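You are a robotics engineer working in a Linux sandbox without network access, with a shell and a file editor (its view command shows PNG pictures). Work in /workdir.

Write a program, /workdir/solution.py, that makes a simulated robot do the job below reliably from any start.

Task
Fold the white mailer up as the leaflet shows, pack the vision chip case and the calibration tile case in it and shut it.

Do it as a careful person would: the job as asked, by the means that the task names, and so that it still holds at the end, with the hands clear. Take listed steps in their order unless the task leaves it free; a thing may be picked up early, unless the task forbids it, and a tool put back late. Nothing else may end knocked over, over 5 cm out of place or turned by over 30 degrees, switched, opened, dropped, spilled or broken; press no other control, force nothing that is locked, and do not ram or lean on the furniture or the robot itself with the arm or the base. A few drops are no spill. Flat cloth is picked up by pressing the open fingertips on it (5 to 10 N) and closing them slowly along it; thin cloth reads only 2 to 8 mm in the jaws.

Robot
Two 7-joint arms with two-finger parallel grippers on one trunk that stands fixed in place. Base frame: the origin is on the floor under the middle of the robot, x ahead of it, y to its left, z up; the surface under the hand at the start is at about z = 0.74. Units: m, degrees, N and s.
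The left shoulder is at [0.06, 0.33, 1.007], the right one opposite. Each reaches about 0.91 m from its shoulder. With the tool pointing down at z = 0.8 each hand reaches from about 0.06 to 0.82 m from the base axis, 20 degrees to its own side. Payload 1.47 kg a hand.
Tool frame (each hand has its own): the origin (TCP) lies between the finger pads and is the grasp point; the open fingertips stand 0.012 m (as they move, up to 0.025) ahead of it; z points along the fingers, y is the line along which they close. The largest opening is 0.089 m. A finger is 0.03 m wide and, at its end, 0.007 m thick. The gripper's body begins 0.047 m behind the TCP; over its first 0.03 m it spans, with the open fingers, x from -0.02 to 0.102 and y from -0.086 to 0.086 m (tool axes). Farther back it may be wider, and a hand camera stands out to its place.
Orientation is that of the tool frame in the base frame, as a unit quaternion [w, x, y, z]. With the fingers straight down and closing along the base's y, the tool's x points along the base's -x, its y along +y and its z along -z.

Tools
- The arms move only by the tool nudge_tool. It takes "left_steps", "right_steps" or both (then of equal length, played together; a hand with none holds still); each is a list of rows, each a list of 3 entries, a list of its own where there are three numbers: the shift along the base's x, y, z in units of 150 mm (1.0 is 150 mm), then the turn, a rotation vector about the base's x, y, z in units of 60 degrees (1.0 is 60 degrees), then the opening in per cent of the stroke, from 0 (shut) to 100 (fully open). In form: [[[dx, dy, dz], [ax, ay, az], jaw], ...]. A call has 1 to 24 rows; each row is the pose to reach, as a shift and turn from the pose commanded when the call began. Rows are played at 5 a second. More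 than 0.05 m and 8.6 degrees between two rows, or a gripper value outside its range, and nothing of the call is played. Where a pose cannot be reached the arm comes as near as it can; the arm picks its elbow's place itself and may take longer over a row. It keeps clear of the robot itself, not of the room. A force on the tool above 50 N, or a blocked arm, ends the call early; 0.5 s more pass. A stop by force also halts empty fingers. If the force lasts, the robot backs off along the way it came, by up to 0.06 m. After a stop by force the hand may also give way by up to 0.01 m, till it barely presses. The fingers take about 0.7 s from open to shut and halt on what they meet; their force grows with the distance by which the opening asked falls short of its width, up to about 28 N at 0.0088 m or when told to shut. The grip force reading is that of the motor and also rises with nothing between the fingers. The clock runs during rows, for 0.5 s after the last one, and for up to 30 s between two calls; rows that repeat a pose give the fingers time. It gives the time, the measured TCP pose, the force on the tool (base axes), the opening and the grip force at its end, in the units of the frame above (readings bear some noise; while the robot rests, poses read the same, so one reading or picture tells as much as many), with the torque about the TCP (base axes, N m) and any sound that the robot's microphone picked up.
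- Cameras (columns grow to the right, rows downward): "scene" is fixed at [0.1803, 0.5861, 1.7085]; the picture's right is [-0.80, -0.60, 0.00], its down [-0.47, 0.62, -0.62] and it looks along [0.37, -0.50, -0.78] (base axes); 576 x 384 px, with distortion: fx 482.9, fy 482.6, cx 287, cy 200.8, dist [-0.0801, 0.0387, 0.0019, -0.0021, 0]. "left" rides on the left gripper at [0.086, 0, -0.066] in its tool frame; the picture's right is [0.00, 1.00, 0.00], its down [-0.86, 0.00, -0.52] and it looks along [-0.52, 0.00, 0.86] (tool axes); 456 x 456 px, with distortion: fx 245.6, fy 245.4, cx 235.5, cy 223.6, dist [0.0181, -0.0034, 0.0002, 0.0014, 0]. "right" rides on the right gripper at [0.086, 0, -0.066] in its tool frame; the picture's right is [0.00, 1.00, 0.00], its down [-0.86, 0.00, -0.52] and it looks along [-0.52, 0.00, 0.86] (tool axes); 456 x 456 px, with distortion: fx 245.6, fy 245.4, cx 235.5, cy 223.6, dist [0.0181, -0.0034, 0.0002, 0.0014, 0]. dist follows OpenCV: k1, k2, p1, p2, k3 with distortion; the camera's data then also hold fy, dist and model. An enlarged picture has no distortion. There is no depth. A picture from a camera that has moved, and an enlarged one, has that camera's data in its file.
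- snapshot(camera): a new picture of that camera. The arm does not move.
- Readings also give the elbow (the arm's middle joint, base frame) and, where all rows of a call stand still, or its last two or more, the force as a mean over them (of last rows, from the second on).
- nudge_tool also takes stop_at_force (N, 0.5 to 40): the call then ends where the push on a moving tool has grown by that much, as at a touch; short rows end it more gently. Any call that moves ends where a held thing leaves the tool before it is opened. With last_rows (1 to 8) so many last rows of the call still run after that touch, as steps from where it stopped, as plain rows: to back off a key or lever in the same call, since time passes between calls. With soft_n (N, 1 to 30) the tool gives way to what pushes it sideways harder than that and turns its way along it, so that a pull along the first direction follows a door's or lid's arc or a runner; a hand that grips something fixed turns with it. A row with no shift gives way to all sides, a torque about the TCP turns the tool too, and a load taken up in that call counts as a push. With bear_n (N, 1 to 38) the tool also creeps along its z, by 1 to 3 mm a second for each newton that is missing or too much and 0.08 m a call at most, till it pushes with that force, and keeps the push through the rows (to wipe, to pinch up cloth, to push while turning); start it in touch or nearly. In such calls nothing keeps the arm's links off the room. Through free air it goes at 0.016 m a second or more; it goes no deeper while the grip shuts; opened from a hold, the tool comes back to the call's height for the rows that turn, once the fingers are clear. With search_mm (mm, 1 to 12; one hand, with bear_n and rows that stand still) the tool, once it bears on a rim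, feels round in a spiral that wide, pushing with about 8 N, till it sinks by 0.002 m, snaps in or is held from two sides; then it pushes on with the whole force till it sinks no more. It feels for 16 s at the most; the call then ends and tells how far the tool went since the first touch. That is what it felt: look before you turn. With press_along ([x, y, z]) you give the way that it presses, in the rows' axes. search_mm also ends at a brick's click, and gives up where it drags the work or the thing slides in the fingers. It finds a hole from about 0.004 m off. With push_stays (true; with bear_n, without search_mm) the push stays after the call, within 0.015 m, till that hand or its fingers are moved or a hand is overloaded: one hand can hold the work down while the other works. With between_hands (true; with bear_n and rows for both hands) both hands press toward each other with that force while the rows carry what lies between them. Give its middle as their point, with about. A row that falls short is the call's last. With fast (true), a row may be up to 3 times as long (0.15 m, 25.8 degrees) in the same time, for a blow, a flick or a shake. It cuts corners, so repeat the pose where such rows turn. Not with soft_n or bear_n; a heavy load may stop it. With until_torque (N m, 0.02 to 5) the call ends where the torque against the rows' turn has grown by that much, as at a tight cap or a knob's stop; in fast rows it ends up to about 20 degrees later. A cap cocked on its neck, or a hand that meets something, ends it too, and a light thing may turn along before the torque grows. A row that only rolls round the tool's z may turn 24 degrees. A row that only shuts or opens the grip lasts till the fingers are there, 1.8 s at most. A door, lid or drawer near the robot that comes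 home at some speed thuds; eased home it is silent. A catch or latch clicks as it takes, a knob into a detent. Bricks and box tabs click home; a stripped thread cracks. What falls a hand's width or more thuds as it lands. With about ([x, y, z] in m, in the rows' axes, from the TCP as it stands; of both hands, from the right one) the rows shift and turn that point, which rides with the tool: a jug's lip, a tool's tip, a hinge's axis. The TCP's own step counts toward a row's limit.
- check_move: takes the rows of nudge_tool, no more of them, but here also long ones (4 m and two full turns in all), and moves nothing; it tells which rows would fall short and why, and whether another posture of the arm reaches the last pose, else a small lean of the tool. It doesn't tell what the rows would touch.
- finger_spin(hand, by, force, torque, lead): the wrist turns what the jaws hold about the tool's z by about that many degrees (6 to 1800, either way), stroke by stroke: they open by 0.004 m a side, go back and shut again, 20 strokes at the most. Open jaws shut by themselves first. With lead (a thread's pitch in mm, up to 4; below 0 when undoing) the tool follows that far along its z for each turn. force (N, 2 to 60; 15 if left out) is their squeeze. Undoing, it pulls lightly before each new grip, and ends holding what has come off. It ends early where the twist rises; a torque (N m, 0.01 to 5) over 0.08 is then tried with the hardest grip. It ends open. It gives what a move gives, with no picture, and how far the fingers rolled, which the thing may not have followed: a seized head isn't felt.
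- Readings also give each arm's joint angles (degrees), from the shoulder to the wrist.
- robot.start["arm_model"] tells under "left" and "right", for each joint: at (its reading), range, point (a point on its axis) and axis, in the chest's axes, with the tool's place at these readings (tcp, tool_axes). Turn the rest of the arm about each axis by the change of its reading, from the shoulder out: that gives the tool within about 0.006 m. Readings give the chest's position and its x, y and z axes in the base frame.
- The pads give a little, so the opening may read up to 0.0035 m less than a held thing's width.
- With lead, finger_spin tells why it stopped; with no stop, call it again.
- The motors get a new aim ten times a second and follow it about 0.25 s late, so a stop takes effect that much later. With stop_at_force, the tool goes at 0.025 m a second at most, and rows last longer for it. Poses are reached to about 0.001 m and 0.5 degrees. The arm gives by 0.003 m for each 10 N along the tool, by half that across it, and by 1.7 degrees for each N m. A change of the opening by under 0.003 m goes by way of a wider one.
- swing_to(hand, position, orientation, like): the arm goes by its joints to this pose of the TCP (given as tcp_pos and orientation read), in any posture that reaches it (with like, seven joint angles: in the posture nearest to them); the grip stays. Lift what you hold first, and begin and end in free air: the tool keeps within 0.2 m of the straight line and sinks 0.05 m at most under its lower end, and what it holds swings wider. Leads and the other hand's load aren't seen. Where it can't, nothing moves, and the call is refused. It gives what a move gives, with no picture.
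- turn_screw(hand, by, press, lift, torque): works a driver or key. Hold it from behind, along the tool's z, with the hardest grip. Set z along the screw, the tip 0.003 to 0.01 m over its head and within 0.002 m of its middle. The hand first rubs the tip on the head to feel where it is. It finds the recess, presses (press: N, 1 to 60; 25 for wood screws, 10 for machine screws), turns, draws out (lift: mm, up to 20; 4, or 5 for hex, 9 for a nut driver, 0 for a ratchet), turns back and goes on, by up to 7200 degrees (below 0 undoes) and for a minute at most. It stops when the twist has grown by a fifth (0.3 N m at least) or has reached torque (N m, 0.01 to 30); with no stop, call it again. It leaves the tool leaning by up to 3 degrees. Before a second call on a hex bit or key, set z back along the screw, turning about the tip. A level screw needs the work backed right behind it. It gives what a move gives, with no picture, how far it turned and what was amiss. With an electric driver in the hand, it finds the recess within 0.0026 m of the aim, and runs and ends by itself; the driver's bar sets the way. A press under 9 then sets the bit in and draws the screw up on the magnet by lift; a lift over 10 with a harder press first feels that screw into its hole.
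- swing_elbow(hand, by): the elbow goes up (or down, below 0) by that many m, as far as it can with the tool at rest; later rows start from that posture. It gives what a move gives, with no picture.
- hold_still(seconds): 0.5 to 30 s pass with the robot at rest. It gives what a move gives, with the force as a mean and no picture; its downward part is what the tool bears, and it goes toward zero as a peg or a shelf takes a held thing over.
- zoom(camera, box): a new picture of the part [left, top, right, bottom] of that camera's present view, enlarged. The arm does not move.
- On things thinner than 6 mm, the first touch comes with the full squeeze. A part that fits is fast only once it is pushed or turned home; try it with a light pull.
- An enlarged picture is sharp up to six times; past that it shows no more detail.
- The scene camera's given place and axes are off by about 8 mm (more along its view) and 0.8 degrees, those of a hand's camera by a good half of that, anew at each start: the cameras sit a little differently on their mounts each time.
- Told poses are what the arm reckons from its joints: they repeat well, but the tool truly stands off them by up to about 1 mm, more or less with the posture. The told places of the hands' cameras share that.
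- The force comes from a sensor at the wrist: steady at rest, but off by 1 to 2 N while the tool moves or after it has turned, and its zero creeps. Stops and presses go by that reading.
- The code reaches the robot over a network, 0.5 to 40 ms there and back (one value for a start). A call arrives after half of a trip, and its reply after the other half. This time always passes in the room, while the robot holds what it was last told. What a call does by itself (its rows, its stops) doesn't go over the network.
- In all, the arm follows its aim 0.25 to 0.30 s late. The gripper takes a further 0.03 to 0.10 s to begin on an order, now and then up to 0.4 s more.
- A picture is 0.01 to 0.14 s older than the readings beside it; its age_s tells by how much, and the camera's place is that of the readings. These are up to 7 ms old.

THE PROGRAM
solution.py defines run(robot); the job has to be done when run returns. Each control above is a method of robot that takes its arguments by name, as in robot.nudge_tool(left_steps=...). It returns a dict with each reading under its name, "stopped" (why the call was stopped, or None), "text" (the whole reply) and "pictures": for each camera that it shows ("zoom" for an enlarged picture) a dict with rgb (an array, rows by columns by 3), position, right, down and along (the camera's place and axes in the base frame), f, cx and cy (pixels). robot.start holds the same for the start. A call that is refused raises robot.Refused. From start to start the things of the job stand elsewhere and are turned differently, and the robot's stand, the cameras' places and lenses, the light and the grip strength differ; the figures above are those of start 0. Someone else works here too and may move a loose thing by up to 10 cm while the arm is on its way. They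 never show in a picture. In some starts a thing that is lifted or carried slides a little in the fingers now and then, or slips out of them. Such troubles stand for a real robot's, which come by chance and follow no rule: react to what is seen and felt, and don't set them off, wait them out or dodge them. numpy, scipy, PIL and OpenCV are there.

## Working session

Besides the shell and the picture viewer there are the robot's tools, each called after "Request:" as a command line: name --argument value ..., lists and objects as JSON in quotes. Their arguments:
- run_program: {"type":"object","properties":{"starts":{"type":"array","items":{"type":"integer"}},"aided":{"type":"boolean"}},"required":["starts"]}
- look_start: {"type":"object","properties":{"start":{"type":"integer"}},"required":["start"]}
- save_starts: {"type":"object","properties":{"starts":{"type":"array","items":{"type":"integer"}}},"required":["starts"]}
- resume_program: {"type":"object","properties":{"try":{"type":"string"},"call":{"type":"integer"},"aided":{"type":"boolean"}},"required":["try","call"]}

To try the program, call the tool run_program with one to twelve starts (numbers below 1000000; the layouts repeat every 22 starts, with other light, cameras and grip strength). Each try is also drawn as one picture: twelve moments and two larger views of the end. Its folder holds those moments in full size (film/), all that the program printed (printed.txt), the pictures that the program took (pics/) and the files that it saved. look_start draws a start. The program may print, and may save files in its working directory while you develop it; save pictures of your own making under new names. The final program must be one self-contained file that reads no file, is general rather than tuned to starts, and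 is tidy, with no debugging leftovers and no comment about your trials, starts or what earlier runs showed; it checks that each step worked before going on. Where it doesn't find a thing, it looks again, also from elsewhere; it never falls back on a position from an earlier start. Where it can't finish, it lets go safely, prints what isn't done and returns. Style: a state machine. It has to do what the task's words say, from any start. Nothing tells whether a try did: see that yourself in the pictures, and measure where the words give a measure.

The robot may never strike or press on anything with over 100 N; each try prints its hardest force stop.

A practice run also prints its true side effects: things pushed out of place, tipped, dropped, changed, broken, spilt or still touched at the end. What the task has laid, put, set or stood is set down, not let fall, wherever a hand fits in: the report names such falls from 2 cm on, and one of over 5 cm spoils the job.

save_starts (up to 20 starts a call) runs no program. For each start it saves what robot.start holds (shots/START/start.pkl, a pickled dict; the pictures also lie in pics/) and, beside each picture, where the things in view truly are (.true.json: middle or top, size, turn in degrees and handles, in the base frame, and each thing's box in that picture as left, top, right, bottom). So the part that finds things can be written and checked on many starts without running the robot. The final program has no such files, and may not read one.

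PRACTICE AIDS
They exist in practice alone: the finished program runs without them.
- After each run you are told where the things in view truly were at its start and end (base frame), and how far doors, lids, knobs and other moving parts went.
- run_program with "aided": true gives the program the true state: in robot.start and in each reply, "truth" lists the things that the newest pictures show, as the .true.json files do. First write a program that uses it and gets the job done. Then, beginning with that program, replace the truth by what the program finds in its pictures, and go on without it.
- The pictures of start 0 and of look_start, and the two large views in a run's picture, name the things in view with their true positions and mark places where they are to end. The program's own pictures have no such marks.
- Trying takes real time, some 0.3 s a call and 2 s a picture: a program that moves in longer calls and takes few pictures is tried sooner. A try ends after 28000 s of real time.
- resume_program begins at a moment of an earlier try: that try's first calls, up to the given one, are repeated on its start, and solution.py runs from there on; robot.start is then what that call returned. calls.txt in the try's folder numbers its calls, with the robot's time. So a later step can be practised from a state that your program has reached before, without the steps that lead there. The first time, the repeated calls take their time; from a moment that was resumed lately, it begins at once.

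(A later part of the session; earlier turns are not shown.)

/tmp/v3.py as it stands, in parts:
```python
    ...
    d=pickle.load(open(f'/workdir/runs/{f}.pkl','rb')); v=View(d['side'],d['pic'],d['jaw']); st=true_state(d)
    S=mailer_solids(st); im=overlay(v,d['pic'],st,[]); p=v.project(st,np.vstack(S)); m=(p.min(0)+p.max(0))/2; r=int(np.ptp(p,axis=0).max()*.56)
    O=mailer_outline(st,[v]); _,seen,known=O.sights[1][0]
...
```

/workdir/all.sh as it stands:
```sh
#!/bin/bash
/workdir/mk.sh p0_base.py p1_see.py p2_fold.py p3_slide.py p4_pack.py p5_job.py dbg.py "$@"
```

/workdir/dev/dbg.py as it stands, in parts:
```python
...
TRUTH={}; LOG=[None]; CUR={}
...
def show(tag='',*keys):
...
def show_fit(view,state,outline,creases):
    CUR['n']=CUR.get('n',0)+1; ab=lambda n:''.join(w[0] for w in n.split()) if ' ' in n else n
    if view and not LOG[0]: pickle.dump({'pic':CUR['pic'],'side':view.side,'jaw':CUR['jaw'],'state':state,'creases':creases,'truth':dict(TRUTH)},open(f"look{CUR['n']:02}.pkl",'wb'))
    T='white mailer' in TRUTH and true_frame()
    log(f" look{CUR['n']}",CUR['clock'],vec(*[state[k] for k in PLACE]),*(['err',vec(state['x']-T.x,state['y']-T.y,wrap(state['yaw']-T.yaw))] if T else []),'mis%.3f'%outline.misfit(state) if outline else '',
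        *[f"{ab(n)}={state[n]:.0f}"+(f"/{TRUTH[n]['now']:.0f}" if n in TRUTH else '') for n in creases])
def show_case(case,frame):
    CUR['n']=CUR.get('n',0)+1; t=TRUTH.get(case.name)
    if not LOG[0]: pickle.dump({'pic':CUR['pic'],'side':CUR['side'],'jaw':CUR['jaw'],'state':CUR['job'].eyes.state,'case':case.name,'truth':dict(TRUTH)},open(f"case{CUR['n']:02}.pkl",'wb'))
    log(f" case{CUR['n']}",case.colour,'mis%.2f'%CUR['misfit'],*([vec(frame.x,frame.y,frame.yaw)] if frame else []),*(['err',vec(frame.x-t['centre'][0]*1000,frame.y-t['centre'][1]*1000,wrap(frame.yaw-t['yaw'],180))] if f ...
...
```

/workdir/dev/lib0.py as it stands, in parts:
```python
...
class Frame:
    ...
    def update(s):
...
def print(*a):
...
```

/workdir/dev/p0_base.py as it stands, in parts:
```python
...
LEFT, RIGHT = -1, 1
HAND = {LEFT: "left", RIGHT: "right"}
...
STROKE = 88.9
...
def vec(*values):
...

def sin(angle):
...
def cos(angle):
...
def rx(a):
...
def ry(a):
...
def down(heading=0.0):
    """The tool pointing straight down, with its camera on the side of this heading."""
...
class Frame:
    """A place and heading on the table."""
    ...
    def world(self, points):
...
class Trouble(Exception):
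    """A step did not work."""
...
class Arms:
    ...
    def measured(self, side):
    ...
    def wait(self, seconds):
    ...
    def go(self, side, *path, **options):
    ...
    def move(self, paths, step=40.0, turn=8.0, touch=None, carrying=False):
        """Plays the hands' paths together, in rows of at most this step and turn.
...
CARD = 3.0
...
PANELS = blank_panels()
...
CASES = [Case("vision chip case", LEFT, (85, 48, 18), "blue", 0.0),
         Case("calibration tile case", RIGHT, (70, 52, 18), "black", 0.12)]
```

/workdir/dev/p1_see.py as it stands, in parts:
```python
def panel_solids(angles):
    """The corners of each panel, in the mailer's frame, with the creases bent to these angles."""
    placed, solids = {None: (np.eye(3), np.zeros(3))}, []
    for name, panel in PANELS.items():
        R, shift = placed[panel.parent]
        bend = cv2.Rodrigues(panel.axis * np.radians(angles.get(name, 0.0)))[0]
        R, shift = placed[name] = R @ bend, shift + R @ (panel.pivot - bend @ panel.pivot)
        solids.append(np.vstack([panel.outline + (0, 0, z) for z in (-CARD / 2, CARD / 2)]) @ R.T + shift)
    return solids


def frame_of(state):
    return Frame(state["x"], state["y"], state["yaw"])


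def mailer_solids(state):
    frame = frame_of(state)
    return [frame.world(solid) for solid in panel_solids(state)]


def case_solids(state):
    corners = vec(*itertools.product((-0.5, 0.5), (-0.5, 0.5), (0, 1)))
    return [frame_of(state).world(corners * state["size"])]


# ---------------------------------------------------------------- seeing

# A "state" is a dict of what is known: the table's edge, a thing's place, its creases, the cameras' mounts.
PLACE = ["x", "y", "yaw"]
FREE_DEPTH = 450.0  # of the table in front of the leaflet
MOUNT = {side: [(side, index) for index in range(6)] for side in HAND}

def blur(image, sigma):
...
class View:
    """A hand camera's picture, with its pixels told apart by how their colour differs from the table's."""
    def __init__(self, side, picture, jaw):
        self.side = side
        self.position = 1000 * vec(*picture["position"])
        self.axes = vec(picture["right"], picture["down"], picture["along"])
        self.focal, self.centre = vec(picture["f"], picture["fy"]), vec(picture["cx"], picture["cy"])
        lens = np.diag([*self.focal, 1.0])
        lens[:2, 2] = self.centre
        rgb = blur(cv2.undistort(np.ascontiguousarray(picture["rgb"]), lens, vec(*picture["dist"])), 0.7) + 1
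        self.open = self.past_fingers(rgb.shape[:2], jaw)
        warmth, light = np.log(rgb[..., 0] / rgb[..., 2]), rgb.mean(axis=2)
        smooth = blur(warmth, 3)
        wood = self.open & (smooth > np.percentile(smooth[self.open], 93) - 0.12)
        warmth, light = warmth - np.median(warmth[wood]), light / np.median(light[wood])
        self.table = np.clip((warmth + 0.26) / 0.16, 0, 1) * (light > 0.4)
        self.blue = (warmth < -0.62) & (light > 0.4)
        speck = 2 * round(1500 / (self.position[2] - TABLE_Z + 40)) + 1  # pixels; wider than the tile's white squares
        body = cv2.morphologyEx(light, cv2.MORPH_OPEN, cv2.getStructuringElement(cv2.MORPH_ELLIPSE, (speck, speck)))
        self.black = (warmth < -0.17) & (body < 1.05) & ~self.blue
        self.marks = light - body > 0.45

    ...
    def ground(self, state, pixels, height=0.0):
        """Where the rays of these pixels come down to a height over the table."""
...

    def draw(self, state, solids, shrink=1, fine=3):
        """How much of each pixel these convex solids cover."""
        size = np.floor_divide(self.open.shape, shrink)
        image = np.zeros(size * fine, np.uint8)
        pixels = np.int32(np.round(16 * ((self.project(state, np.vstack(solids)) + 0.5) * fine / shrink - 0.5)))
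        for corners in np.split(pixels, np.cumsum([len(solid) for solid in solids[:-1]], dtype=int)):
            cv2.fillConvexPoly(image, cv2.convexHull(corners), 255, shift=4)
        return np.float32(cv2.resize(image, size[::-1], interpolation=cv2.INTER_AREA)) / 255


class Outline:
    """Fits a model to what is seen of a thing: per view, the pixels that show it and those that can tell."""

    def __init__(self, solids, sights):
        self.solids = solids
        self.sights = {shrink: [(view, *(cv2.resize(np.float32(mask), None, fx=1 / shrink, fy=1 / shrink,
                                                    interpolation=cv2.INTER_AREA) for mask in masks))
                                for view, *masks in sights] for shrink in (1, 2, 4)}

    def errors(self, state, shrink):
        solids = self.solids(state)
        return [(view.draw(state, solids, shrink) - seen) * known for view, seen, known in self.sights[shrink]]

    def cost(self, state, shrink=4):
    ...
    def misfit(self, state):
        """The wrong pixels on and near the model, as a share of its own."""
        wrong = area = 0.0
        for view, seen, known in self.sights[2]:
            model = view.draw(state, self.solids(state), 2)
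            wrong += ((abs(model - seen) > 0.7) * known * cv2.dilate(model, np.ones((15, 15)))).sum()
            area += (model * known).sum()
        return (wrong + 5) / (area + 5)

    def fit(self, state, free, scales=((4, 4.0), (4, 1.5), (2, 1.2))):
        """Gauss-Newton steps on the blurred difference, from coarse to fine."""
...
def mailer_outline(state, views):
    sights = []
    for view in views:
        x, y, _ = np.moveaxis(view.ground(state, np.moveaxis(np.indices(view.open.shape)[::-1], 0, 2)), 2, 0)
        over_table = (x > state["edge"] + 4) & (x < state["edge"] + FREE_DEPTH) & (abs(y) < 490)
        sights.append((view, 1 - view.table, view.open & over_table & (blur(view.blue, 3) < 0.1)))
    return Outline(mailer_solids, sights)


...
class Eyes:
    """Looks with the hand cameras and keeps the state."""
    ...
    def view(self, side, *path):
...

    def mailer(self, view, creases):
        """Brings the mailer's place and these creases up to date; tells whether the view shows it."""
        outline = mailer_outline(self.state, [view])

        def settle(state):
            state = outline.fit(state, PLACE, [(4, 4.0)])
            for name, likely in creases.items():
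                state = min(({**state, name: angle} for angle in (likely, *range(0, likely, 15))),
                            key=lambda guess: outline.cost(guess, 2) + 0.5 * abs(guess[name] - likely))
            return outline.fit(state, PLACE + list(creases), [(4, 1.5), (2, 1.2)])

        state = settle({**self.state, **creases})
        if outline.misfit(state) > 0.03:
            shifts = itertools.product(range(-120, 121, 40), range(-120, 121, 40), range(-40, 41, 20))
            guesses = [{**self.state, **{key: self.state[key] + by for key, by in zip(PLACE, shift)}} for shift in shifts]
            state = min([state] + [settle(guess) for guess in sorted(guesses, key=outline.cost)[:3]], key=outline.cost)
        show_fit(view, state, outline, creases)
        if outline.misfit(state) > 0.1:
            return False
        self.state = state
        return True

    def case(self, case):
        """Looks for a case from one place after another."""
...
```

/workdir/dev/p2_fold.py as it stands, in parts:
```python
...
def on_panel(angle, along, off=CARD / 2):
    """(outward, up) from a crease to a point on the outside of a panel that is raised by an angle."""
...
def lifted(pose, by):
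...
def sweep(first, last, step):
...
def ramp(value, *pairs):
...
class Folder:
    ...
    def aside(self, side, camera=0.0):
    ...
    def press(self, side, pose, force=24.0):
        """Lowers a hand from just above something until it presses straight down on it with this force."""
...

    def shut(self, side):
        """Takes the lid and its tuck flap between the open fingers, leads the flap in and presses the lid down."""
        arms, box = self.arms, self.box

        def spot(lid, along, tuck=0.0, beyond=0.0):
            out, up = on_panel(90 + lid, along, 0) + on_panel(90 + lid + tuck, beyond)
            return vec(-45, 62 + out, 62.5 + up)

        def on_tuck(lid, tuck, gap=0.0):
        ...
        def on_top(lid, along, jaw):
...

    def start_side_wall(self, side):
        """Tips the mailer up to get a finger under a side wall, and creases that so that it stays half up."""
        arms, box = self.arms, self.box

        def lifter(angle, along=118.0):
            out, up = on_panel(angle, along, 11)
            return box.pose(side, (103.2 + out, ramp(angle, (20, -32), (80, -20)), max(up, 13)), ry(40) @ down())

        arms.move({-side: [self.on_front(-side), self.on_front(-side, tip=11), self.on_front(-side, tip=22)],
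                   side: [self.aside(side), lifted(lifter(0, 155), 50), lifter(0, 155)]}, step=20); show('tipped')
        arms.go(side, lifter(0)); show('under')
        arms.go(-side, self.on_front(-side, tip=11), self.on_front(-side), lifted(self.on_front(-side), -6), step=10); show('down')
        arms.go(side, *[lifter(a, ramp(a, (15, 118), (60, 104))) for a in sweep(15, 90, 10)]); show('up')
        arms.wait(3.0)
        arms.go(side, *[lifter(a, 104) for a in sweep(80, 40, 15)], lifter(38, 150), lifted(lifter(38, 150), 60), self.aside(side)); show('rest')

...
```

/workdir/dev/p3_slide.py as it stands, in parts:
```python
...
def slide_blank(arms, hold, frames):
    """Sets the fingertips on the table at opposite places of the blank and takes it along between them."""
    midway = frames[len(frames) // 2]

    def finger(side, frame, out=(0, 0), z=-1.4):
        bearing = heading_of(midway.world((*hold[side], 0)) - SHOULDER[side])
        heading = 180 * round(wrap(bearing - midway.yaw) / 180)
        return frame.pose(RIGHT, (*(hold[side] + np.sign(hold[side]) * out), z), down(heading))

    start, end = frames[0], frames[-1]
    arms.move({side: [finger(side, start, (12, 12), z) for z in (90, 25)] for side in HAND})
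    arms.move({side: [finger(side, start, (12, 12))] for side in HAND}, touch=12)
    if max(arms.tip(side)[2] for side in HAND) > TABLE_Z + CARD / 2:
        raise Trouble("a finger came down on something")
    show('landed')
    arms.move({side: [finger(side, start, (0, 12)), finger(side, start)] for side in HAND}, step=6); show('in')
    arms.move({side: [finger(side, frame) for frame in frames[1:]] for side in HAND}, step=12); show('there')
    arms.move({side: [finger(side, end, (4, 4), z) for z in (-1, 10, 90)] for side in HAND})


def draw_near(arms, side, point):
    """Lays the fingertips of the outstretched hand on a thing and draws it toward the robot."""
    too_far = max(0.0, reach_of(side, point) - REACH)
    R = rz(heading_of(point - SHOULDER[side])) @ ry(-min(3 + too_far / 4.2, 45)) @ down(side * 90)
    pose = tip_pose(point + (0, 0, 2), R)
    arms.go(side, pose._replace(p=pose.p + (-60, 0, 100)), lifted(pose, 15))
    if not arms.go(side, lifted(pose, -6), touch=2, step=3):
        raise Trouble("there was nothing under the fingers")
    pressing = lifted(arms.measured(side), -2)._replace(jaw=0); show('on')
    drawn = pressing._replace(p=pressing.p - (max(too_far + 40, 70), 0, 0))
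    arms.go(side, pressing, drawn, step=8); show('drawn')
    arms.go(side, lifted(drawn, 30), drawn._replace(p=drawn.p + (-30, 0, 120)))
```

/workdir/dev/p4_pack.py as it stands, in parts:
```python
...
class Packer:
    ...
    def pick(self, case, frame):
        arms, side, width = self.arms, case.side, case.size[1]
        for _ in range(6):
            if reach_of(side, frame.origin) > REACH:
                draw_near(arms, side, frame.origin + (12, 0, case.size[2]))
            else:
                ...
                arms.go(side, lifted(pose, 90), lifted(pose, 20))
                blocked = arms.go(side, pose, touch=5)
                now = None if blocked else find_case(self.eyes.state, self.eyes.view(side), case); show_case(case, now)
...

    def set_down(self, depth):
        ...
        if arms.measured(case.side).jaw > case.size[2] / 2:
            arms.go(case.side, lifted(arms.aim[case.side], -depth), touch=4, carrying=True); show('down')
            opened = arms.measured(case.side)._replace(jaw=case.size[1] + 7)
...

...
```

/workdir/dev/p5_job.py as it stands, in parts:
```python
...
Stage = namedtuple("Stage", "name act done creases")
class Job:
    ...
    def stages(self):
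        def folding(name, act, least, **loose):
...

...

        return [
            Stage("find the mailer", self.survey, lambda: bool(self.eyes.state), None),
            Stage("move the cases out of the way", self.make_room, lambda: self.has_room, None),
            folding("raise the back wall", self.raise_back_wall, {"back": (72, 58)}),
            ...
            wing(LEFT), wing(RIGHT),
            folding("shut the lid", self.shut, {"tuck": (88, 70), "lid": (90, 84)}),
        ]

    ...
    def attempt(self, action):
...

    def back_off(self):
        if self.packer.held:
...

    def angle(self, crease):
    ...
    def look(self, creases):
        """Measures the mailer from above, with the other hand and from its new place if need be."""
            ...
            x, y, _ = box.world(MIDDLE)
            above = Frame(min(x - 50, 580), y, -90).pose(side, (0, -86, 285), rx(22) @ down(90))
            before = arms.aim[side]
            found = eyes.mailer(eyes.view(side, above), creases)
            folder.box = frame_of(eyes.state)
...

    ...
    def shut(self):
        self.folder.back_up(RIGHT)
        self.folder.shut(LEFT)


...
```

View /workdir/view/a.png

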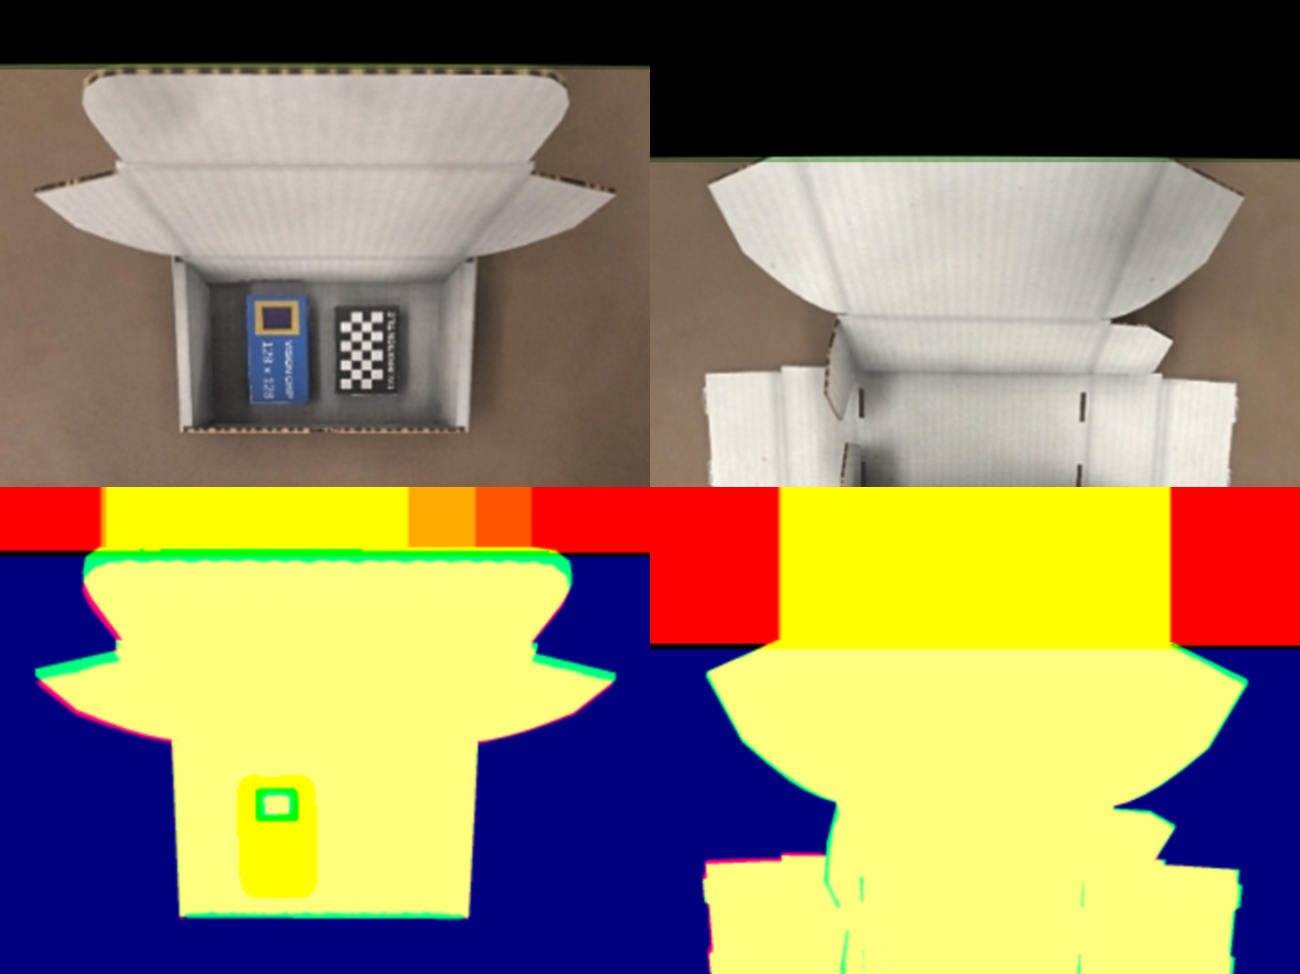

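```bash
cd /workdir && python3 - <<'E'
import re
def sub(f,a,b,n=1):
    s=open(f).read(); assert s.count(a)>=1,(f,a); open(f,'w').write(s.replace(a,b))
f='dev/p0_base.py'
s=open(f).read(); i=s.index('def panel_solids'); 
s=s[:i]+'''def frame_of(state):
    return Frame(state["x"], state["y"], state["yaw"])


def mailer_shapes(state, eye):
    """The corners of each panel's white face toward an eye, with the creases bent as the state has them."""
    frame = frame_of(state)
    placed, faces = {None: (frame.R, frame.origin)}, []
    for name, panel in PANELS.items():
        R, shift = placed[panel.parent]
        bend = cv2.Rodrigues(panel.axis * np.radians(state.get(name, 0.0)))[0]
        R, shift = placed[name] = R @ bend, shift + R @ (panel.pivot - bend @ panel.pivot)
        corners, normal = panel.outline @ R.T + shift, R[:, 2]
        faces.append(corners + normal * np.sign((eye - corners[0]) @ normal) * CARD / 2)
    return faces


def case_corners(frame, size):
    return frame.world(vec(*itertools.product((-0.5, 0.5), (-0.5, 0.5), (0, 1))) * size)
'''
open(f,'w').write(s)
f='dev/p1_see.py'
sub(f,'''    def draw(self, state, solids, shrink=1, fine=3):
        """How much of each pixel these convex solids cover."""''','''    def draw(self, state, shapes, shrink=1, fine=3):
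        """How much of each pixel these convex shapes cover."""''')
sub(f,'np.vstack(solids)','np.vstack(shapes)')
sub(f,'[len(solid) for solid in solids[:-1]]','[len(shape) for shape in shapes[:-1]]')
sub(f,'''    def __init__(self, solids, sights):
        self.solids = solids''','''    def __init__(self, shapes, sights):
        self.shapes = shapes''')
sub(f,'''    def errors(self, state, shrink):
        solids = self.solids(state)
        return [(view.draw(state, solids, shrink) - seen) * known for view, seen, known in self.sights[shrink]]''','''    def drawn(self, state, view, shrink):
        return view.draw(state, self.shapes(state, view.position), shrink)

    def errors(self, state, shrink):
        return [(self.drawn(state, view, shrink) - seen) * known for view, seen, known in self.sights[shrink]]''')
sub(f,'model = view.draw(state, self.solids(state), 2)','model = self.drawn(state, view, 2)')
sub(f,'Outline(mailer_solids, sights)','Outline(mailer_shapes, sights)')
sub(f,'''        self.black = (warmth < -0.17) & (body < 1.05) & ~self.blue
''','''        grey = (warmth < -0.17) & ~self.blue
        self.shades = {"blue": [self.blue], "black": [grey & (body < limit) for limit in (1.3, 1.05, 0.85, 0.7, 0.6, 0.5)]}
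''')
E
python3 dev/rep.py dev/p1_see.py <<'E'
def find_case(state, view, case):
    """Where a case lies, if this view shows it."""
    found = []
    for shade in view.shades[case.colour]:
        blobs = cv2.findContours(np.uint8(blur(shade & view.open, 1.5) > 0.5), cv2.RETR_LIST, cv2.CHAIN_APPROX_SIMPLE)[0]
        for hull in map(cv2.convexHull, blobs):
            (x, y), sides, yaw = cv2.minAreaRect(np.float32(view.ground(state, hull[:, 0], case.size[2] / 2)[:, :2]))
            seen = cv2.fillConvexPoly(np.zeros(shade.shape, np.uint8), hull, 1)
            if not 0 < x - state["edge"] < FREE_DEPTH or view.marks[seen > 0].mean() < case.marks \
                    or not np.allclose(sorted(sides), sorted(case.size[:2]), rtol=0.55):
                continue
            outline = Outline(lambda guess, eye: [case_corners(frame_of(guess), case.size)], [(view, seen, view.open)])
            for turn in (0, 90):
                fitted = outline.fit({**state, "x": x, "y": y, "yaw": yaw + turn}, PLACE, [(2, 1.5)])
                found.append((outline.cost(fitted, 2) / seen.sum(), frame_of(fitted)))
    misfit, frame = min(found, key=lambda pair: pair[0], default=(1.0, None)); CUR['misfit']=misfit
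    return frame if misfit < 0.18 else None
E
sed -i 's/^    corners = self.folder.box.local(case_solids.*/XX/; s/corners = self.folder.box.local(case_solids.*/corners = self.folder.box.local(case_corners(frame, case.size))/' dev/p5_job.py
grep -n "solids" dev/p*.py dev/sim.py dev/dbg.py
cat > /tmp/v4.py <<'E'
exec(open('/workdir/dev/loc.py').read())
import glob,sys
for f in sorted(sum([glob.glob(f'/workdir/runs/{a}.pkl') for a in sys.argv[1:]],[]),key=lambda f:(f[:-10],f[-6:])):
    d=pickle.load(open(f,'rb')); v=View(d['side'],d['pic'],d['jaw']); TRUTH.clear(); TRUTH.update(d['truth']); CUR['n']=int(f[-6:-4])-1; t=time.time(); CUR['clock']=f.split('/')[-2]
    if 'case' in d:
        c=[c for c in CASES if c.name==d['case']][0]; fr=find_case(d['state'],v,c); show_case(c,fr)
    else:
        e=Eyes(None); e.state=d['state']; e.mailer(v,d['creases'])
    if time.time()-t>4: print('   time',time.time()-t)
E
python3 /tmp/v4.py '033*/*'
```

```text
dev/p1_see.py:1:def panel_solids(angles):
dev/p1_see.py:3:    placed, solids = {None: (np.eye(3), np.zeros(3))}, []
dev/p1_see.py:8:        solids.append(np.vstack([panel.outline + (0, 0, z) for z in (-CARD / 2, CARD / 2)]) @ R.T + shift)
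dev/p1_see.py:9:    return solids
dev/p1_see.py:16:def mailer_solids(state):
dev/p1_see.py:18:    return [frame.world(solid) for solid in panel_solids(state)]
dev/p1_see.py:21:def case_solids(state):
dev/p1_see.py:88:    def draw(self, state, solids, shrink=1, fine=3):
dev/p1_see.py:89:        """How much of each pixel these convex solids cover."""
dev/p1_see.py:92:        pixels = np.int32(np.round(16 * ((self.project(state, np.vstack(solids)) + 0.5) * fine / shrink - 0.5)))
dev/p1_see.py:93:        for corners in np.split(pixels, np.cumsum([len(solid) for solid in solids[:-1]], dtype=int)):
dev/p1_see.py:101:    def __init__(self, solids, sights):
dev/p1_see.py:102:        self.solids = solids
dev/p1_see.py:108:        solids = self.solids(state)
dev/p1_see.py:109:        return [(view.draw(state, solids, shrink) - seen) * known for view, seen, known in self.sights[shrink]]
dev/p1_see.py:118:            model = view.draw(state, self.solids(state), 2)
dev/p1_see.py:163:    return Outline(mailer_solids, sights)
dev/p1_see.py:193:        outline = Outline(case_solids, [(view, seen, view.open)])
 case2 blue mis0.02 [692.6 211.3 52.3] err [-0.4 -0.7 1.3]
 case3 blue mis0.04 [695 214.8 51.3] err [2 2.8 0.3]
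 case4 black mis0.05 [659.4 -231.9 54.2] err [1.4 -1.9 1.2]
 case5 black mis0.10 [657.3 -233.7 52.9] err [-0.7 -3.7 -0.1]
 look6 033_start15 [439 17.8 -93.1] err [-1 -0.2 -0.1] mis0.001 back=1/-0
 look7 033_start15 [393.9 20.4 -89.8] err [-1.1 -0.6 0.2] mis0.000
 look8 033_start15 [392.9 20.7 -89.6] err [-1.1 -0.3 0.4] mis0.001 back=76/74
 look9 033_start15 [399.2 19.4 -86.3] err [-1.8 -0.6 0.7] mis0.001 back=73/72 front=90/85
 look10 033_start15 [488.4 20.9 -89.9] err [-1.6 -0.1 0.1] mis0.001 back=72/70 front=90/86
 look11 033_start15 [488.2 20.6 -89.7] err [-1.8 0.6 0.3] mis0.002 back=69/68 front=91/86 lfe=86/91 lbe=93/83
 look12 033_start15 [487.9 20.4 -89.8] err [-1.1 0.4 0.2] mis0.002 back=70/69 front=91/86 rfe=86/92 rbe=89/82
 look13 033_start15 [488.4 19.1 -90.2] err [-1.6 0.1 -0.2] mis0.002 back=67/67 ro=47/46
 look14 033_start15 [487.9 15.4 -90.5] err [-0.1 0.4 0.5] mis0.004 back=91/89 ro=90/90
 look15 033_start15 [490.4 20.7 -89.4] err [0.4 -0.3 0.6] mis0.007 back=90/89 lo=47/46
 look16 033_start15 [493.5 21.3 -89.5] err [3.5 0.3 0.5] mis0.006 back=91/88 lo=90/90
 case17 blue mis0.03 [518 374.7 51.3] err [2 1.7 0.3]
 look18 033_start15 [494.2 21.2 -89.6] err [3.2 0.2 0.4] mis0.008 back=90/88
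 case19 blue mis0.03 [491.6 55.9 0.2] err [-1.4 0.9 0.2]
 case20 black mis0.08 [517.3 -335.1 52.4] err [-0.7 -4.1 -0.6]
 look21 033_start15 [494.5 21.1 -89.7] err [3.5 0.1 0.3] mis0.009 back=90/88
 case22 black mis1.00
 look23 033_start15 [494.4 21.2 -89.7] err [3.4 0.2 0.3] mis0.008 back=90/88
 case24 black mis1.00
 case2 blue mis0.02 [656.7 338.5 90.1] err [-0.3 1.5 0.1]
 case3 blue mis0.09 [656.9 333.9 89.6] err [-0.1 -3.1 -0.4]
 case4 black mis0.07 [826.3 -321.1 167.6] err [-0.7 2.9 0.6]
 case5 blue mis0.02 [621 378.3 90.5] err [0 1.3 0.5]
 case6 black mis0.06 [740.9 -305.8 165.5] err [-0.1 3.2 0.5]
 case7 black mis0.12 [739.9 -310.1 166.1] err [-1.1 -1.1 1.1]
 look8 033_start18 [640.7 70.7 175.3] err [-0.3 1.7 0.3] mis0.004
 look9 033_start18 [549.8 66.1 -137.2] err [-0.2 1.1 -0.2] mis0.003
 look10 033_start18 [541 21.5 -89.5] err [1 1.5 -0.5] mis0.002
 look11 033_start18 [537.8 23.2 -89] err [0.8 1.2 -0] mis0.005 back=75/74
 look12 033_start18 [543.3 22.1 -85.7] err [0.3 1.1 0.3] mis0.004 back=71/70 front=92/86
 look13 033_start18 [555.3 19.6 -90.1] err [0.3 1.6 -0.1] mis0.004 back=69/68 front=92/87
 look14 033_start18 [555.9 19.8 -90.5] err [0.9 1.8 -0.5] mis0.004 back=67/66 front=93/87 lfe=5/92 lbe=92/80
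 look15 033_start18 [555.8 18.7 -90.3] err [0.8 1.7 -0.3] mis0.004 back=65/65 front=93/87 lfe=5/93 lbe=94/83Traceback (most recent call last):
  File "<stdin>", line 5, in <module>
ValueError: substring not found
Traceback (most recent call last):
  File "/workdir/dev/rep.py", line 3, in <module>
    f='/workdir/dev/'+sys.argv[1]; s=open(f).read(); new=sys.stdin.read()
                                     ~~~~^^^
FileNotFoundError: [Errno 2] No such file or directory: '/workdir/dev/dev/p1_see.py'
```

```bash
cd /workdir && cat dev/rep.py && cat > dev/sub.py <<'E'
def sub(f,a,b):
    f='/workdir/dev/'+f; s=open(f).read(); assert s.count(a)>=1,(f,a); open(f,'w').write(s.replace(a,b))
E
python3 - <<'E'
exec(open('/workdir/dev/sub.py').read())
f='p1_see.py'
s=open('dev/'+f).read(); i=s.index('# ---------------------------------------------------------------- seeing')
s='''def frame_of(state):
    return Frame(state["x"], state["y"], state["yaw"])


def mailer_shapes(state, eye):
    """The corners of each panel's white face toward an eye, with the creases bent as the state has them."""
    frame = frame_of(state)
    placed, faces = {None: (frame.R, frame.origin)}, []
    for name, panel in PANELS.items():
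        R, shift = placed[panel.parent]
        bend = cv2.Rodrigues(panel.axis * np.radians(state.get(name, 0.0)))[0]
        R, shift = placed[name] = R @ bend, shift + R @ (panel.pivot - bend @ panel.pivot)
        corners, normal = panel.outline @ R.T + shift, R[:, 2]
        faces.append(corners + normal * np.sign((eye - corners[0]) @ normal) * CARD / 2)
    return faces


def case_corners(frame, size):
    return frame.world(vec(*itertools.product((-0.5, 0.5), (-0.5, 0.5), (0, 1))) * size)


'''+s[i:]
open('dev/'+f,'w').write(s)
sub(f,'''    def draw(self, state, solids, shrink=1, fine=3):
        """How much of each pixel these convex solids cover."""''','''    def draw(self, state, shapes, shrink=1, fine=3):
        """How much of each pixel these convex shapes cover."""''')
sub(f,'np.vstack(solids)','np.vstack(shapes)')
sub(f,'[len(solid) for solid in solids[:-1]]','[len(shape) for shape in shapes[:-1]]')
sub(f,'''    def __init__(self, solids, sights):
        self.solids = solids''','''    def __init__(self, shapes, sights):
        self.shapes = shapes''')
sub(f,'''    def errors(self, state, shrink):
        solids = self.solids(state)
        return [(view.draw(state, solids, shrink) - seen) * known for view, seen, known in self.sights[shrink]]''','''    def drawn(self, state, view, shrink):
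        return view.draw(state, self.shapes(state, view.position), shrink)

    def errors(self, state, shrink):
        return [(self.drawn(state, view, shrink) - seen) * known for view, seen, known in self.sights[shrink]]''')
sub(f,'model = view.draw(state, self.solids(state), 2)','model = self.drawn(state, view, 2)')
sub(f,'Outline(mailer_solids, sights)','Outline(mailer_shapes, sights)')
sub(f,'''        self.black = (warmth < -0.17) & (body < 1.05) & ~self.blue
''','''        grey = (warmth < -0.17) & ~self.blue
        self.shades = {"blue": [self.blue], "black": [grey & (body < limit) for limit in (1.3, 1.05, 0.85, 0.7, 0.6, 0.5)]}
''')
E
python3 dev/rep.py p1_see.py <<'E'
def find_case(state, view, case):
    """Where a case lies, if this view shows it."""
    found = []
    for shade in view.shades[case.colour]:
        blobs = cv2.findContours(np.uint8(blur(shade & view.open, 1.5) > 0.5), cv2.RETR_LIST, cv2.CHAIN_APPROX_SIMPLE)[0]
        for hull in map(cv2.convexHull, blobs):
            (x, y), sides, yaw = cv2.minAreaRect(np.float32(view.ground(state, hull[:, 0], case.size[2] / 2)[:, :2]))
            seen = cv2.fillConvexPoly(np.zeros(shade.shape, np.uint8), hull, 1)
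            if not 0 < x - state["edge"] < FREE_DEPTH or view.marks[seen > 0].mean() < case.marks \
                    or not np.allclose(sorted(sides), sorted(case.size[:2]), rtol=0.55):
                continue
            outline = Outline(lambda guess, eye: [case_corners(frame_of(guess), case.size)], [(view, seen, view.open)])
            for turn in (0, 90):
                fitted = outline.fit({**state, "x": x, "y": y, "yaw": yaw + turn}, PLACE, [(2, 1.5)])
                found.append((outline.cost(fitted, 2) / seen.sum(), frame_of(fitted)))
    misfit, frame = min(found, key=lambda pair: pair[0], default=(1.0, None)); CUR['misfit']=misfit
    return frame if misfit < 0.18 else None
E
grep -n "solids" dev/p*.py; python3 /tmp/v4.py '033*/*' | cut -c1-130
```

```text
"""rep.py file < new methods : replaces (or appends) defs of the same name"""
import sys,re
f='/workdir/dev/'+sys.argv[1]; s=open(f).read(); new=sys.stdin.read()
ind=re.match(r'\n*( *)',new).group(1)
for part in re.split(r'\n(?=%sdef )'%ind,'\n'+new.strip('\n'))[1:]:
    name=re.match(r' *def (\w+)',part).group(1); part=part.rstrip('\n')+'\n'
    m=re.search(r'^%sdef %s\(.*\n(?:(?:%s .*)?\n)*'%(ind,name,ind),s,re.M)
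    if m: old=m.group(0); s=s[:m.start()]+part+old[len(old.rstrip('\n'))+1:]+s[m.end():]
    else: s=s.rstrip('\n')+('\n\n' if ind else '\n\n\n')+part+'\n\n'; print('added',name)
open(f,'w').write(s)
 case2 blue mis0.02 [692.6 211.3 52.3] err [-0.4 -0.7 1.3]
 case3 blue mis0.04 [695 214.8 51.3] err [2 2.8 0.3]
 case4 black mis0.05 [659.4 -231.9 54.2] err [1.4 -1.9 1.2]
 case5 black mis0.10 [657.3 -233.8 53] err [-0.7 -3.8 0]
 look6 033_start15 [439 17.8 -93.1] err [-1 -0.2 -0.1] mis0.001 back=1/-0
 look7 033_start15 [393.8 20.3 -89.8] err [-1.2 -0.7 0.2] mis0.000
 look8 033_start15 [393.2 20.7 -89.6] err [-0.8 -0.3 0.4] mis0.001 back=76/74
 look9 033_start15 [399.5 19.7 -86.4] err [-1.5 -0.3 0.6] mis0.001 back=73/72 front=86/85
 look10 033_start15 [488.8 20.9 -89.9] err [-1.2 -0.1 0.1] mis0.001 back=71/70 front=86/86
 look11 033_start15 [488.6 20.5 -89.7] err [-1.4 0.5 0.3] mis0.002 back=69/68 front=87/86 lfe=86/91 lbe=85/83
 look12 033_start15 [488 20.7 -89.8] err [-1 0.7 0.2] mis0.002 back=70/69 front=87/86 rfe=86/92 rbe=82/82
 look13 033_start15 [487.7 18.8 -90.1] err [-2.3 -0.2 -0.1] mis0.005 back=67/67 ro=47/46
 look14 033_start15 [486.3 15.6 -90.6] err [-1.7 0.6 0.4] mis0.003 back=90/89 ro=89/90
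 look15 033_start15 [489 20.7 -89.5] err [-1 -0.3 0.5] mis0.002 back=89/89 lo=46/46
 look16 033_start15 [490.4 21 -89.5] err [0.4 0 0.5] mis0.001 back=89/88 lo=89/90
 case17 blue mis0.03 [518 374.7 51.3] err [2 1.7 0.3]
 look18 033_start15 [491 21.2 -89.7] err [0 0.2 0.3] mis0.002 back=89/88
 case19 blue mis0.03 [491.6 55.9 0.2] err [-1.4 0.9 0.2]
 case20 black mis0.07 [517.7 -335.2 53] err [-0.3 -4.2 -0]
 look21 033_start15 [491.2 21.1 -89.7] err [0.2 0.1 0.3] mis0.003 back=89/88
 case22 black mis0.04 [491.2 -16.4 1.9] err [-1.8 -3.4 0.9]
 look23 033_start15 [491.4 21.2 -89.7] err [0.4 0.2 0.3] mis0.002 back=89/88
 case24 black mis0.04 [491.5 -16.1 1.7] err [-1.5 -3.1 0.7]
 case2 blue mis0.02 [656.7 338.5 90.1] err [-0.3 1.5 0.1]
 case3 blue mis0.09 [656.9 333.9 89.6] err [-0.1 -3.1 -0.4]
 case4 black mis0.07 [826.4 -320.9 166.8] err [-0.6 3.1 -0.2]
 case5 blue mis0.02 [621 378.3 90.5] err [0 1.3 0.5]
 case6 black mis0.06 [740.9 -305.8 165.5] err [-0.1 3.2 0.5]
 case7 black mis0.04 [739.7 -309.4 164.9] err [-1.3 -0.4 -0.1]
 look8 033_start18 [640.7 70.7 175.3] err [-0.3 1.7 0.3] mis0.004
 look9 033_start18 [549.7 66.1 -137.2] err [-0.3 1.1 -0.2] mis0.003
 look10 033_start18 [540.9 21.4 -89.5] err [0.9 1.4 -0.5] mis0.002
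 look11 033_start18 [538.3 23.2 -89] err [1.3 1.2 -0] mis0.001 back=74/74
 look12 033_start18 [543.7 22.4 -85.7] err [0.7 1.4 0.3] mis0.001 back=70/70 front=89/86
 look13 033_start18 [555.9 19.7 -90.1] err [0.9 1.7 -0.1] mis0.001 back=69/68 front=89/87
 look14 033_start18 [556.1 19.6 -90.5] err [1.1 1.6 -0.5] mis0.001 back=67/66 front=90/87 lfe=86/92 lbe=85/80
 look15 033_start18 [555.9 18.7 -90.2] err [0.9 1.7 -0.2] mis0.002 back=65/65 front=90/87 lfe=86/93 lbe=87/83
```

```bash
cd /workdir && python3 - <<'E'
exec(open('/workdir/dev/sub.py').read())
sub('p3_slide.py','''for z in (90, 25)] for side in HAND})
    arms.move({side: [finger(side, start, (12, 12))] for side in HAND}, touch=12)
''','''for z in (90, 24)] for side in HAND})
    arms.move({side: [finger(side, start, (12, 12))] for side in HAND}, touch=12, step=1.5)
''')
sub('p3_slide.py','''    if not arms.go(side, lifted(pose, -6), touch=2, step=3):
        raise Trouble("there was nothing under the fingers")
    pressing = lifted(arms.measured(side), -2)._replace(jaw=0); show('on')
    drawn = pressing._replace(p=pressing.p - (max(too_far + 40, 70), 0, 0))
    arms.go(side, pressing, drawn, step=8); show('drawn')
    arms.go(side, lifted(drawn, 30), drawn._replace(p=drawn.p + (-30, 0, 120)))
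''','''    if arms.go(side, lifted(pose, -6), touch=2, step=1.5):
        pressing = lifted(arms.measured(side), -2)._replace(jaw=0); show('on')
        pose = pressing._replace(p=pressing.p - (max(too_far + 40, 70), 0, 0))
        arms.go(side, pressing, pose, step=8); show('drawn')
    arms.go(side, lifted(pose, 30), pose._replace(p=pose.p + (-30, 0, 120)))
''')
sub('p4_pack.py','blocked = arms.go(side, pose, touch=5)','blocked = arms.go(side, pose, touch=5, step=2.5)')
sub('p4_pack.py','touch=4, carrying=True)','touch=4, step=3, carrying=True)')
sub('p1_see.py','''    def mailer(self, view, creases):
        """Brings the mailer's place and these creases up to date; tells whether the view shows it."""
        outline = mailer_outline(self.state, [view])''','''    def mailer(self, views, creases):
        """Brings the mailer's place and these creases up to date; tells whether the views show it."""
        outline = mailer_outline(self.state, views)''')
sub('p1_see.py','show_fit(view, state','show_fit(views[-1], state')
sub('p5_job.py','eyes.mailer(eyes.view(side, above), creases)','eyes.mailer([eyes.view(side, above)], creases)')
sub('p5_job.py','above = Frame(min(x - 50, 580), y, -90)','above = Frame(min(x, 620), y, -90)')
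sub('p5_job.py','''            folding("shut the lid", self.shut, {"tuck": (88, 70), "lid": (90, 84)}),''','''            Stage("shut the lid", self.shut, self.is_shut, {"lid": 90, "tuck": 88}),''')
sub('p5_job.py','''        self.folder.shut(LEFT)
''','''        begun = self.angle("lid")
        self.eyes.state.update(tuck=88, back=89)
        if begun < 65:
            self.folder.lead_in(LEFT, begun)
        self.folder.press_lid(LEFT)

    def is_shut(self):
        """Whether the lid lies flat on the walls, as a low look from the side shows it."""
        eyes, folder = self.eyes, self.folder
        above, beside = eyes.latest, folder.box.pose(RIGHT, (150, -20, 170), ry(35) @ down())
        found = eyes.mailer([above, eyes.view(RIGHT, beside)], {"lid": 90})
        self.arms.go(RIGHT, folder.aside(RIGHT))
        return found and self.angle("lid") > 85
''')
sub('p5_job.py','''            if stage.creases is not None and self.attempt(lambda: self.look(stage.creases)) and stage.done() \\
                    or stage.creases is None and stage.done():
''','''            if self.attempt(lambda: self.check(stage)):
''')
sub('p5_job.py','''    def back_off(self):''','''    def check(self, stage):
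        if stage.creases:
            self.look(stage.creases)
        if not stage.done():
            raise Trouble(f"still to do: {stage.name}")

    def back_off(self):''')
sub('p5_job.py','bool(self.eyes.state), None)','bool(self.eyes.state), {})')
sub('p5_job.py','self.has_room, None)','self.has_room, {})')
s=open('dev/p2_fold.py').read(); i=s.index('    def shut(self'); j=s.index('    def start_side_wall')
s=s[:i]+'''    def on_top(self, side, lid, along, jaw=0.0):
        """The rear fingertip on the outside of the lid, when that is turned down by an angle."""
        out, up = on_panel(90 + lid, along, 0)
        return self.box.pose(side, (-45, 62 + out, 62.5 + up), down(180), jaw, 1)

    def lead_in(self, side, begun):
        """Takes the lid and its tuck flap between the open fingers and leads the flap in behind the front wall."""
        arms, box = self.arms, self.box

        def on_tuck(lid, tuck, gap=0.0):
            tilt, beyond = ramp(lid, (0, -4), (76, 14)), ramp(lid, (0, 36), (76, 28))
            jaw = (beyond * sin(tuck) + CARD + gap) / cos(lid - tilt)
            out, up = on_panel(90 + lid, 115, 0) + on_panel(90 + lid + tuck, beyond)
            return box.pose(side, (-45, 62 + out, 62.5 + up), rx(tilt) @ down(180), min(jaw, STROKE), -1)

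        start = on_tuck(begun - 5, 45, 30)
        arms.go(side, box.pose(side, (215, 10, 200), down(90)), box.pose(side, (180, 30, 260), down(180), start.jaw),
                lifted(start, 40), start); show('over')
        arms.go(side, *[on_tuck(begun - 3, a, ramp(a, (70, 25), (100, 4))) for a in sweep(55, 100, 10)]); show('bent')
        arms.go(side, *[on_tuck(a, ramp(a, (24, 104), (50, 121), (66, 121), (76, 112))) for a in sweep(begun, 76, 3.5)]); show('in')
        arms.go(side, *[self.on_top(side, a, 54, 86) for a in sweep(80, 92, 3)]); show('90')
        arms.wait(self.SET_TIME)
        arms.go(side, self.on_top(side, 82, 54, 86), self.on_top(side, 86, 100)); show('off')

    def press_lid(self, side):
        """Holds the lid down until its crease has set."""
        arms = self.arms
        self.press(side, self.on_top(side, 89, 100), 12); show('down')
        arms.wait(self.SET_TIME); show('set')
        off = self.on_top(side, 83, 100)
        arms.go(side, off, lifted(off, 60), self.aside(side, 180), self.aside(side)); show('rest')

'''+s[j:]
open('dev/p2_fold.py','w').write(s)
sub('p5_job.py','''            self.folder.lead_in(LEFT, begun)
''','''            self.folder.lead_in(LEFT, begun)
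        else:
            on_lid = self.folder.on_top(LEFT, begun - 5, 100)
            self.arms.go(LEFT, self.folder.aside(LEFT, 180), lifted(on_lid, 40), on_lid)
''')
E
sed -i 's/e.mailer(v,/e.mailer([v],/' /tmp/v4.py; cat /tmp/j.py; time python3 /tmp/j.py 18 2>&1 | grep -E "^(==| look| case|TROUBLE|  !|Tro|Not|The|hits|Trace|\w*Error)" | cut -c1-150
```

```text
exec(open('/workdir/dev/loc.py').read())
L={15:(440,18,-93,317,(693,212,-129),(658,-230,-127)),18:(666,-4,129,465,(657,337,-90),(827,-324,167)),8:(570,41,-92,446,(654,415,53),(701,-238,135)),13:(614,-94,119,358,(743,283,0),(454,-493,20))}[int(sys.argv[1])]
T0=time.time(); r=SIM.Sim(x=L[0],y=L[1],yaw=L[2],edge=L[3],cases={c.name:(c.size,p) for c,p in zip(CASES,L[4:])})
if len(sys.argv)<3: show=lambda *a:None
try: run(r)
finally: end(r)
== find the mailer
 look1 43.9 [665.9 -3.9 129] err [-0.1 0.1 0] edge=465
== move the cases out of the way
 case2 blue mis0.01 [657.1 337 89.8] err [0.1 0 -0.2]
 case3 blue mis0.01 [657 336.5 90.1] err [-0 -0.5 0.1]
 case4 black mis0.01 [827 -323.1 166.8] err [-0 0.9 -0.2]
 case5 black mis0.00 [741.8 -319.9 175] err [-0.4 -0 0.1]
== raise the back wall
 look6 164.4 [638.3 63.6 171.8] err [-0.1 0.1 -0] mis0.000
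 look7 190.0 [569.1 75.7 -150.5] err [-0.1 0.1 -0.1] mis0.000
 look8 196.2 [568.8 75.7 -150.4] err [-0.4 0.1 0] mis0.001
Trouble: a move was force over 50 N
TROUBLE a move was force over 50 N
 look9 226.9 [547.9 42.1 -130.4] err [-0.1 0.4 -0] mis0.000 back=0/0
Trouble: still to do: raise the back wall
TROUBLE still to do: raise the back wall
== raise the back wall
 look10 254.3 [540.6 19.8 -91.5] err [-0.1 0.1 0] mis0.000
 look11 307.6 [535 25.4 -90.1] err [0.5 -0.1 0] mis0.002 back=75/76
== raise the front wall
 look12 353.0 [541.5 25.8 -86.8] err [0.8 0.1 0] mis0.002 back=74/74 front=92/95
 look13 369.3 [554.2 19.9 -90.1] err [0.4 0 -0] mis0.003 back=73/73 front=87/90
== fold the left ears in
 look14 406.3 [553.9 20.1 -90] err [0.2 -0.1 0.1] mis0.001 back=73/73 front=87/90 lfe=82/82 lbe=75/86
== fold the right ears in
 look15 443.6 [553.7 20.5 -89.9] err [0.2 0.1 0.1] mis0.001 back=72/73 front=86/90 rfe=82/82 rbe=74/86
== raise the right side wall
 look16 472.4 [553.8 21 -90.1] err [0.1 0.9 -0.2] mis0.008 back=73/73 ro=28/48
Trouble: still to do: raise the right side wall
TROUBLE still to do: raise the right side wall
== raise the right side wall
 look17 501.1 [553.7 19.4 -90] err [0.2 0.5 -0.1] mis0.013 back=73/73 ro=17/52
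Trouble: still to do: raise the right side wall
TROUBLE still to do: raise the right side wall
Not done: raise the right side wall; roll the right inner wall in; raise the left side wall; roll the left inner wall in; pack the vision chip case; p
hits {(left palm, tuck): (287.2, 0.3)} real 85
real	1m25.661s
user	1m27.125s
sys	0m0.230s
```

```bash
cd /workdir && sed -i 's/S=mailer_solids(st)/S=mailer_shapes(st,v.position)/; s/\*\.56/*float(os.environ.get("Z",.56))/; s/^import sys/import sys,os/' /tmp/v3.py && Z=.7 python3 /tmp/v3.py 033_start15/look13 033_start15/look15 033_start15/look12 && python3 -c "
import cv2; a=cv2.imread('/workdir/view/a.png'); cv2.imwrite('/workdir/view/a.png',cv2.resize(a,None,fx=.9,fy=.9))"
```

```text
(no output)
```

View /workdir/view/a.png

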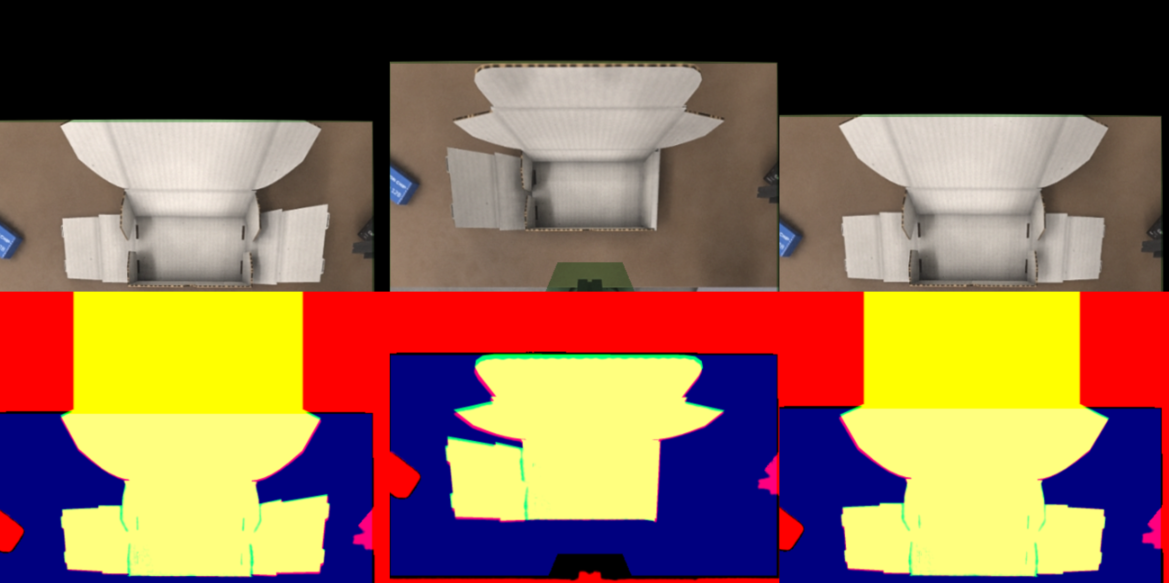

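```bash
cd /workdir && mkdir -p runs/loc && sed -i 's/if view and not LOG\[0\]: pickle/if view and LOG[0]!=1: pickle/; s/if not LOG\[0\]: pickle/if LOG[0]!=1: pickle/' dev/dbg.py && sed -i 's/^T0=time/import os; os.chdir("\/workdir\/runs\/loc"); LOG[0]=2\nT0=time/' /tmp/j.py && python3 /tmp/j.py 18 1 2>&1 | grep -vE "^ j |press" | sed -n 8,26p | cut -c1-170;  Z=.7 python3 /tmp/v3.py loc/look16 loc/look17; python3 -c "
import cv2; a=cv2.imread('/workdir/view/a.png'); cv2.imwrite('/workdir/view/a.png',cv2.resize(a,None,fx=.7,fy=.7))"
```

```text
off 60.1 l[323 -204 99]w55  r[-204 314 320]  @666,-4,129 
 case4 black mis0.01 [827 -323.1 166.8] err [-0 0.9 -0.2]
on 76.6 l[356 -139 318]  r[-357 66 19] F[0.5 0.6 1.3] @666,-4,129 
drawn 80.3 l[356 -139 318]  r[-285 154 16]  @666,-4,129 
on 96.8 l[356 -139 318]  r[-329 90 19] F[0.4 0.5 1] @666,-4,129 
drawn 99.5 l[356 -139 318]  r[-280 150 16]  @666,-4,129 
on 116.2 l[356 -139 318]  r[-316 109 18] F[0.5 0.6 1.5] @666,-4,129 
drawn 118.7 l[356 -139 318]  r[-273 161 18] F[-0.7 -1 2.4] @666,-4,129 
 case5 black mis0.00 [741.8 -319.9 175] err [-0.4 -0 0.1]
grip 134.0 l[356 -139 318]  r[-293 140 4]w52 F[-0.1 -0.1 -0.2] @666,-4,129 
down 137.3 l[356 -139 318]  r[-241 253 4]w52 F[1.7 1.8 5.6] @666,-4,129 
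off 139.0 l[356 -139 318]  r[-241 253 98]w59  @666,-4,129 
== raise the back wall
landed 150.7 l[180 -81 0] F[2.6 1.9 7.1] r[-116 252 0] F[2.4 4.5 11.3] @666,-4,129 
in 152.0 l[169 -69 0] F[0.3 -1.7 3.9] r[-106 241 0] F[0.6 4.9 10.7] @668,-4,129 
there 156.9 l[172 -63 1] F[-1.2 -4.2 8.5] r[-122 228 0] F[-0.3 2.9 4] @642,62,171 
 look6 164.4 [638.3 63.6 171.8] err [-0.1 0.1 -0] mis0.000
landed 174.9 l[-64 -137 0] F[2 -0.1 4.6] r[50 306 0] F[4.8 1.7 11.3] @638,64,172 
in 176.4 l[-53 -128 0] F[0.6 -2.1 5.2] r[36 296 0] F[2.1 4.8 11.7] @638,64,172 
```

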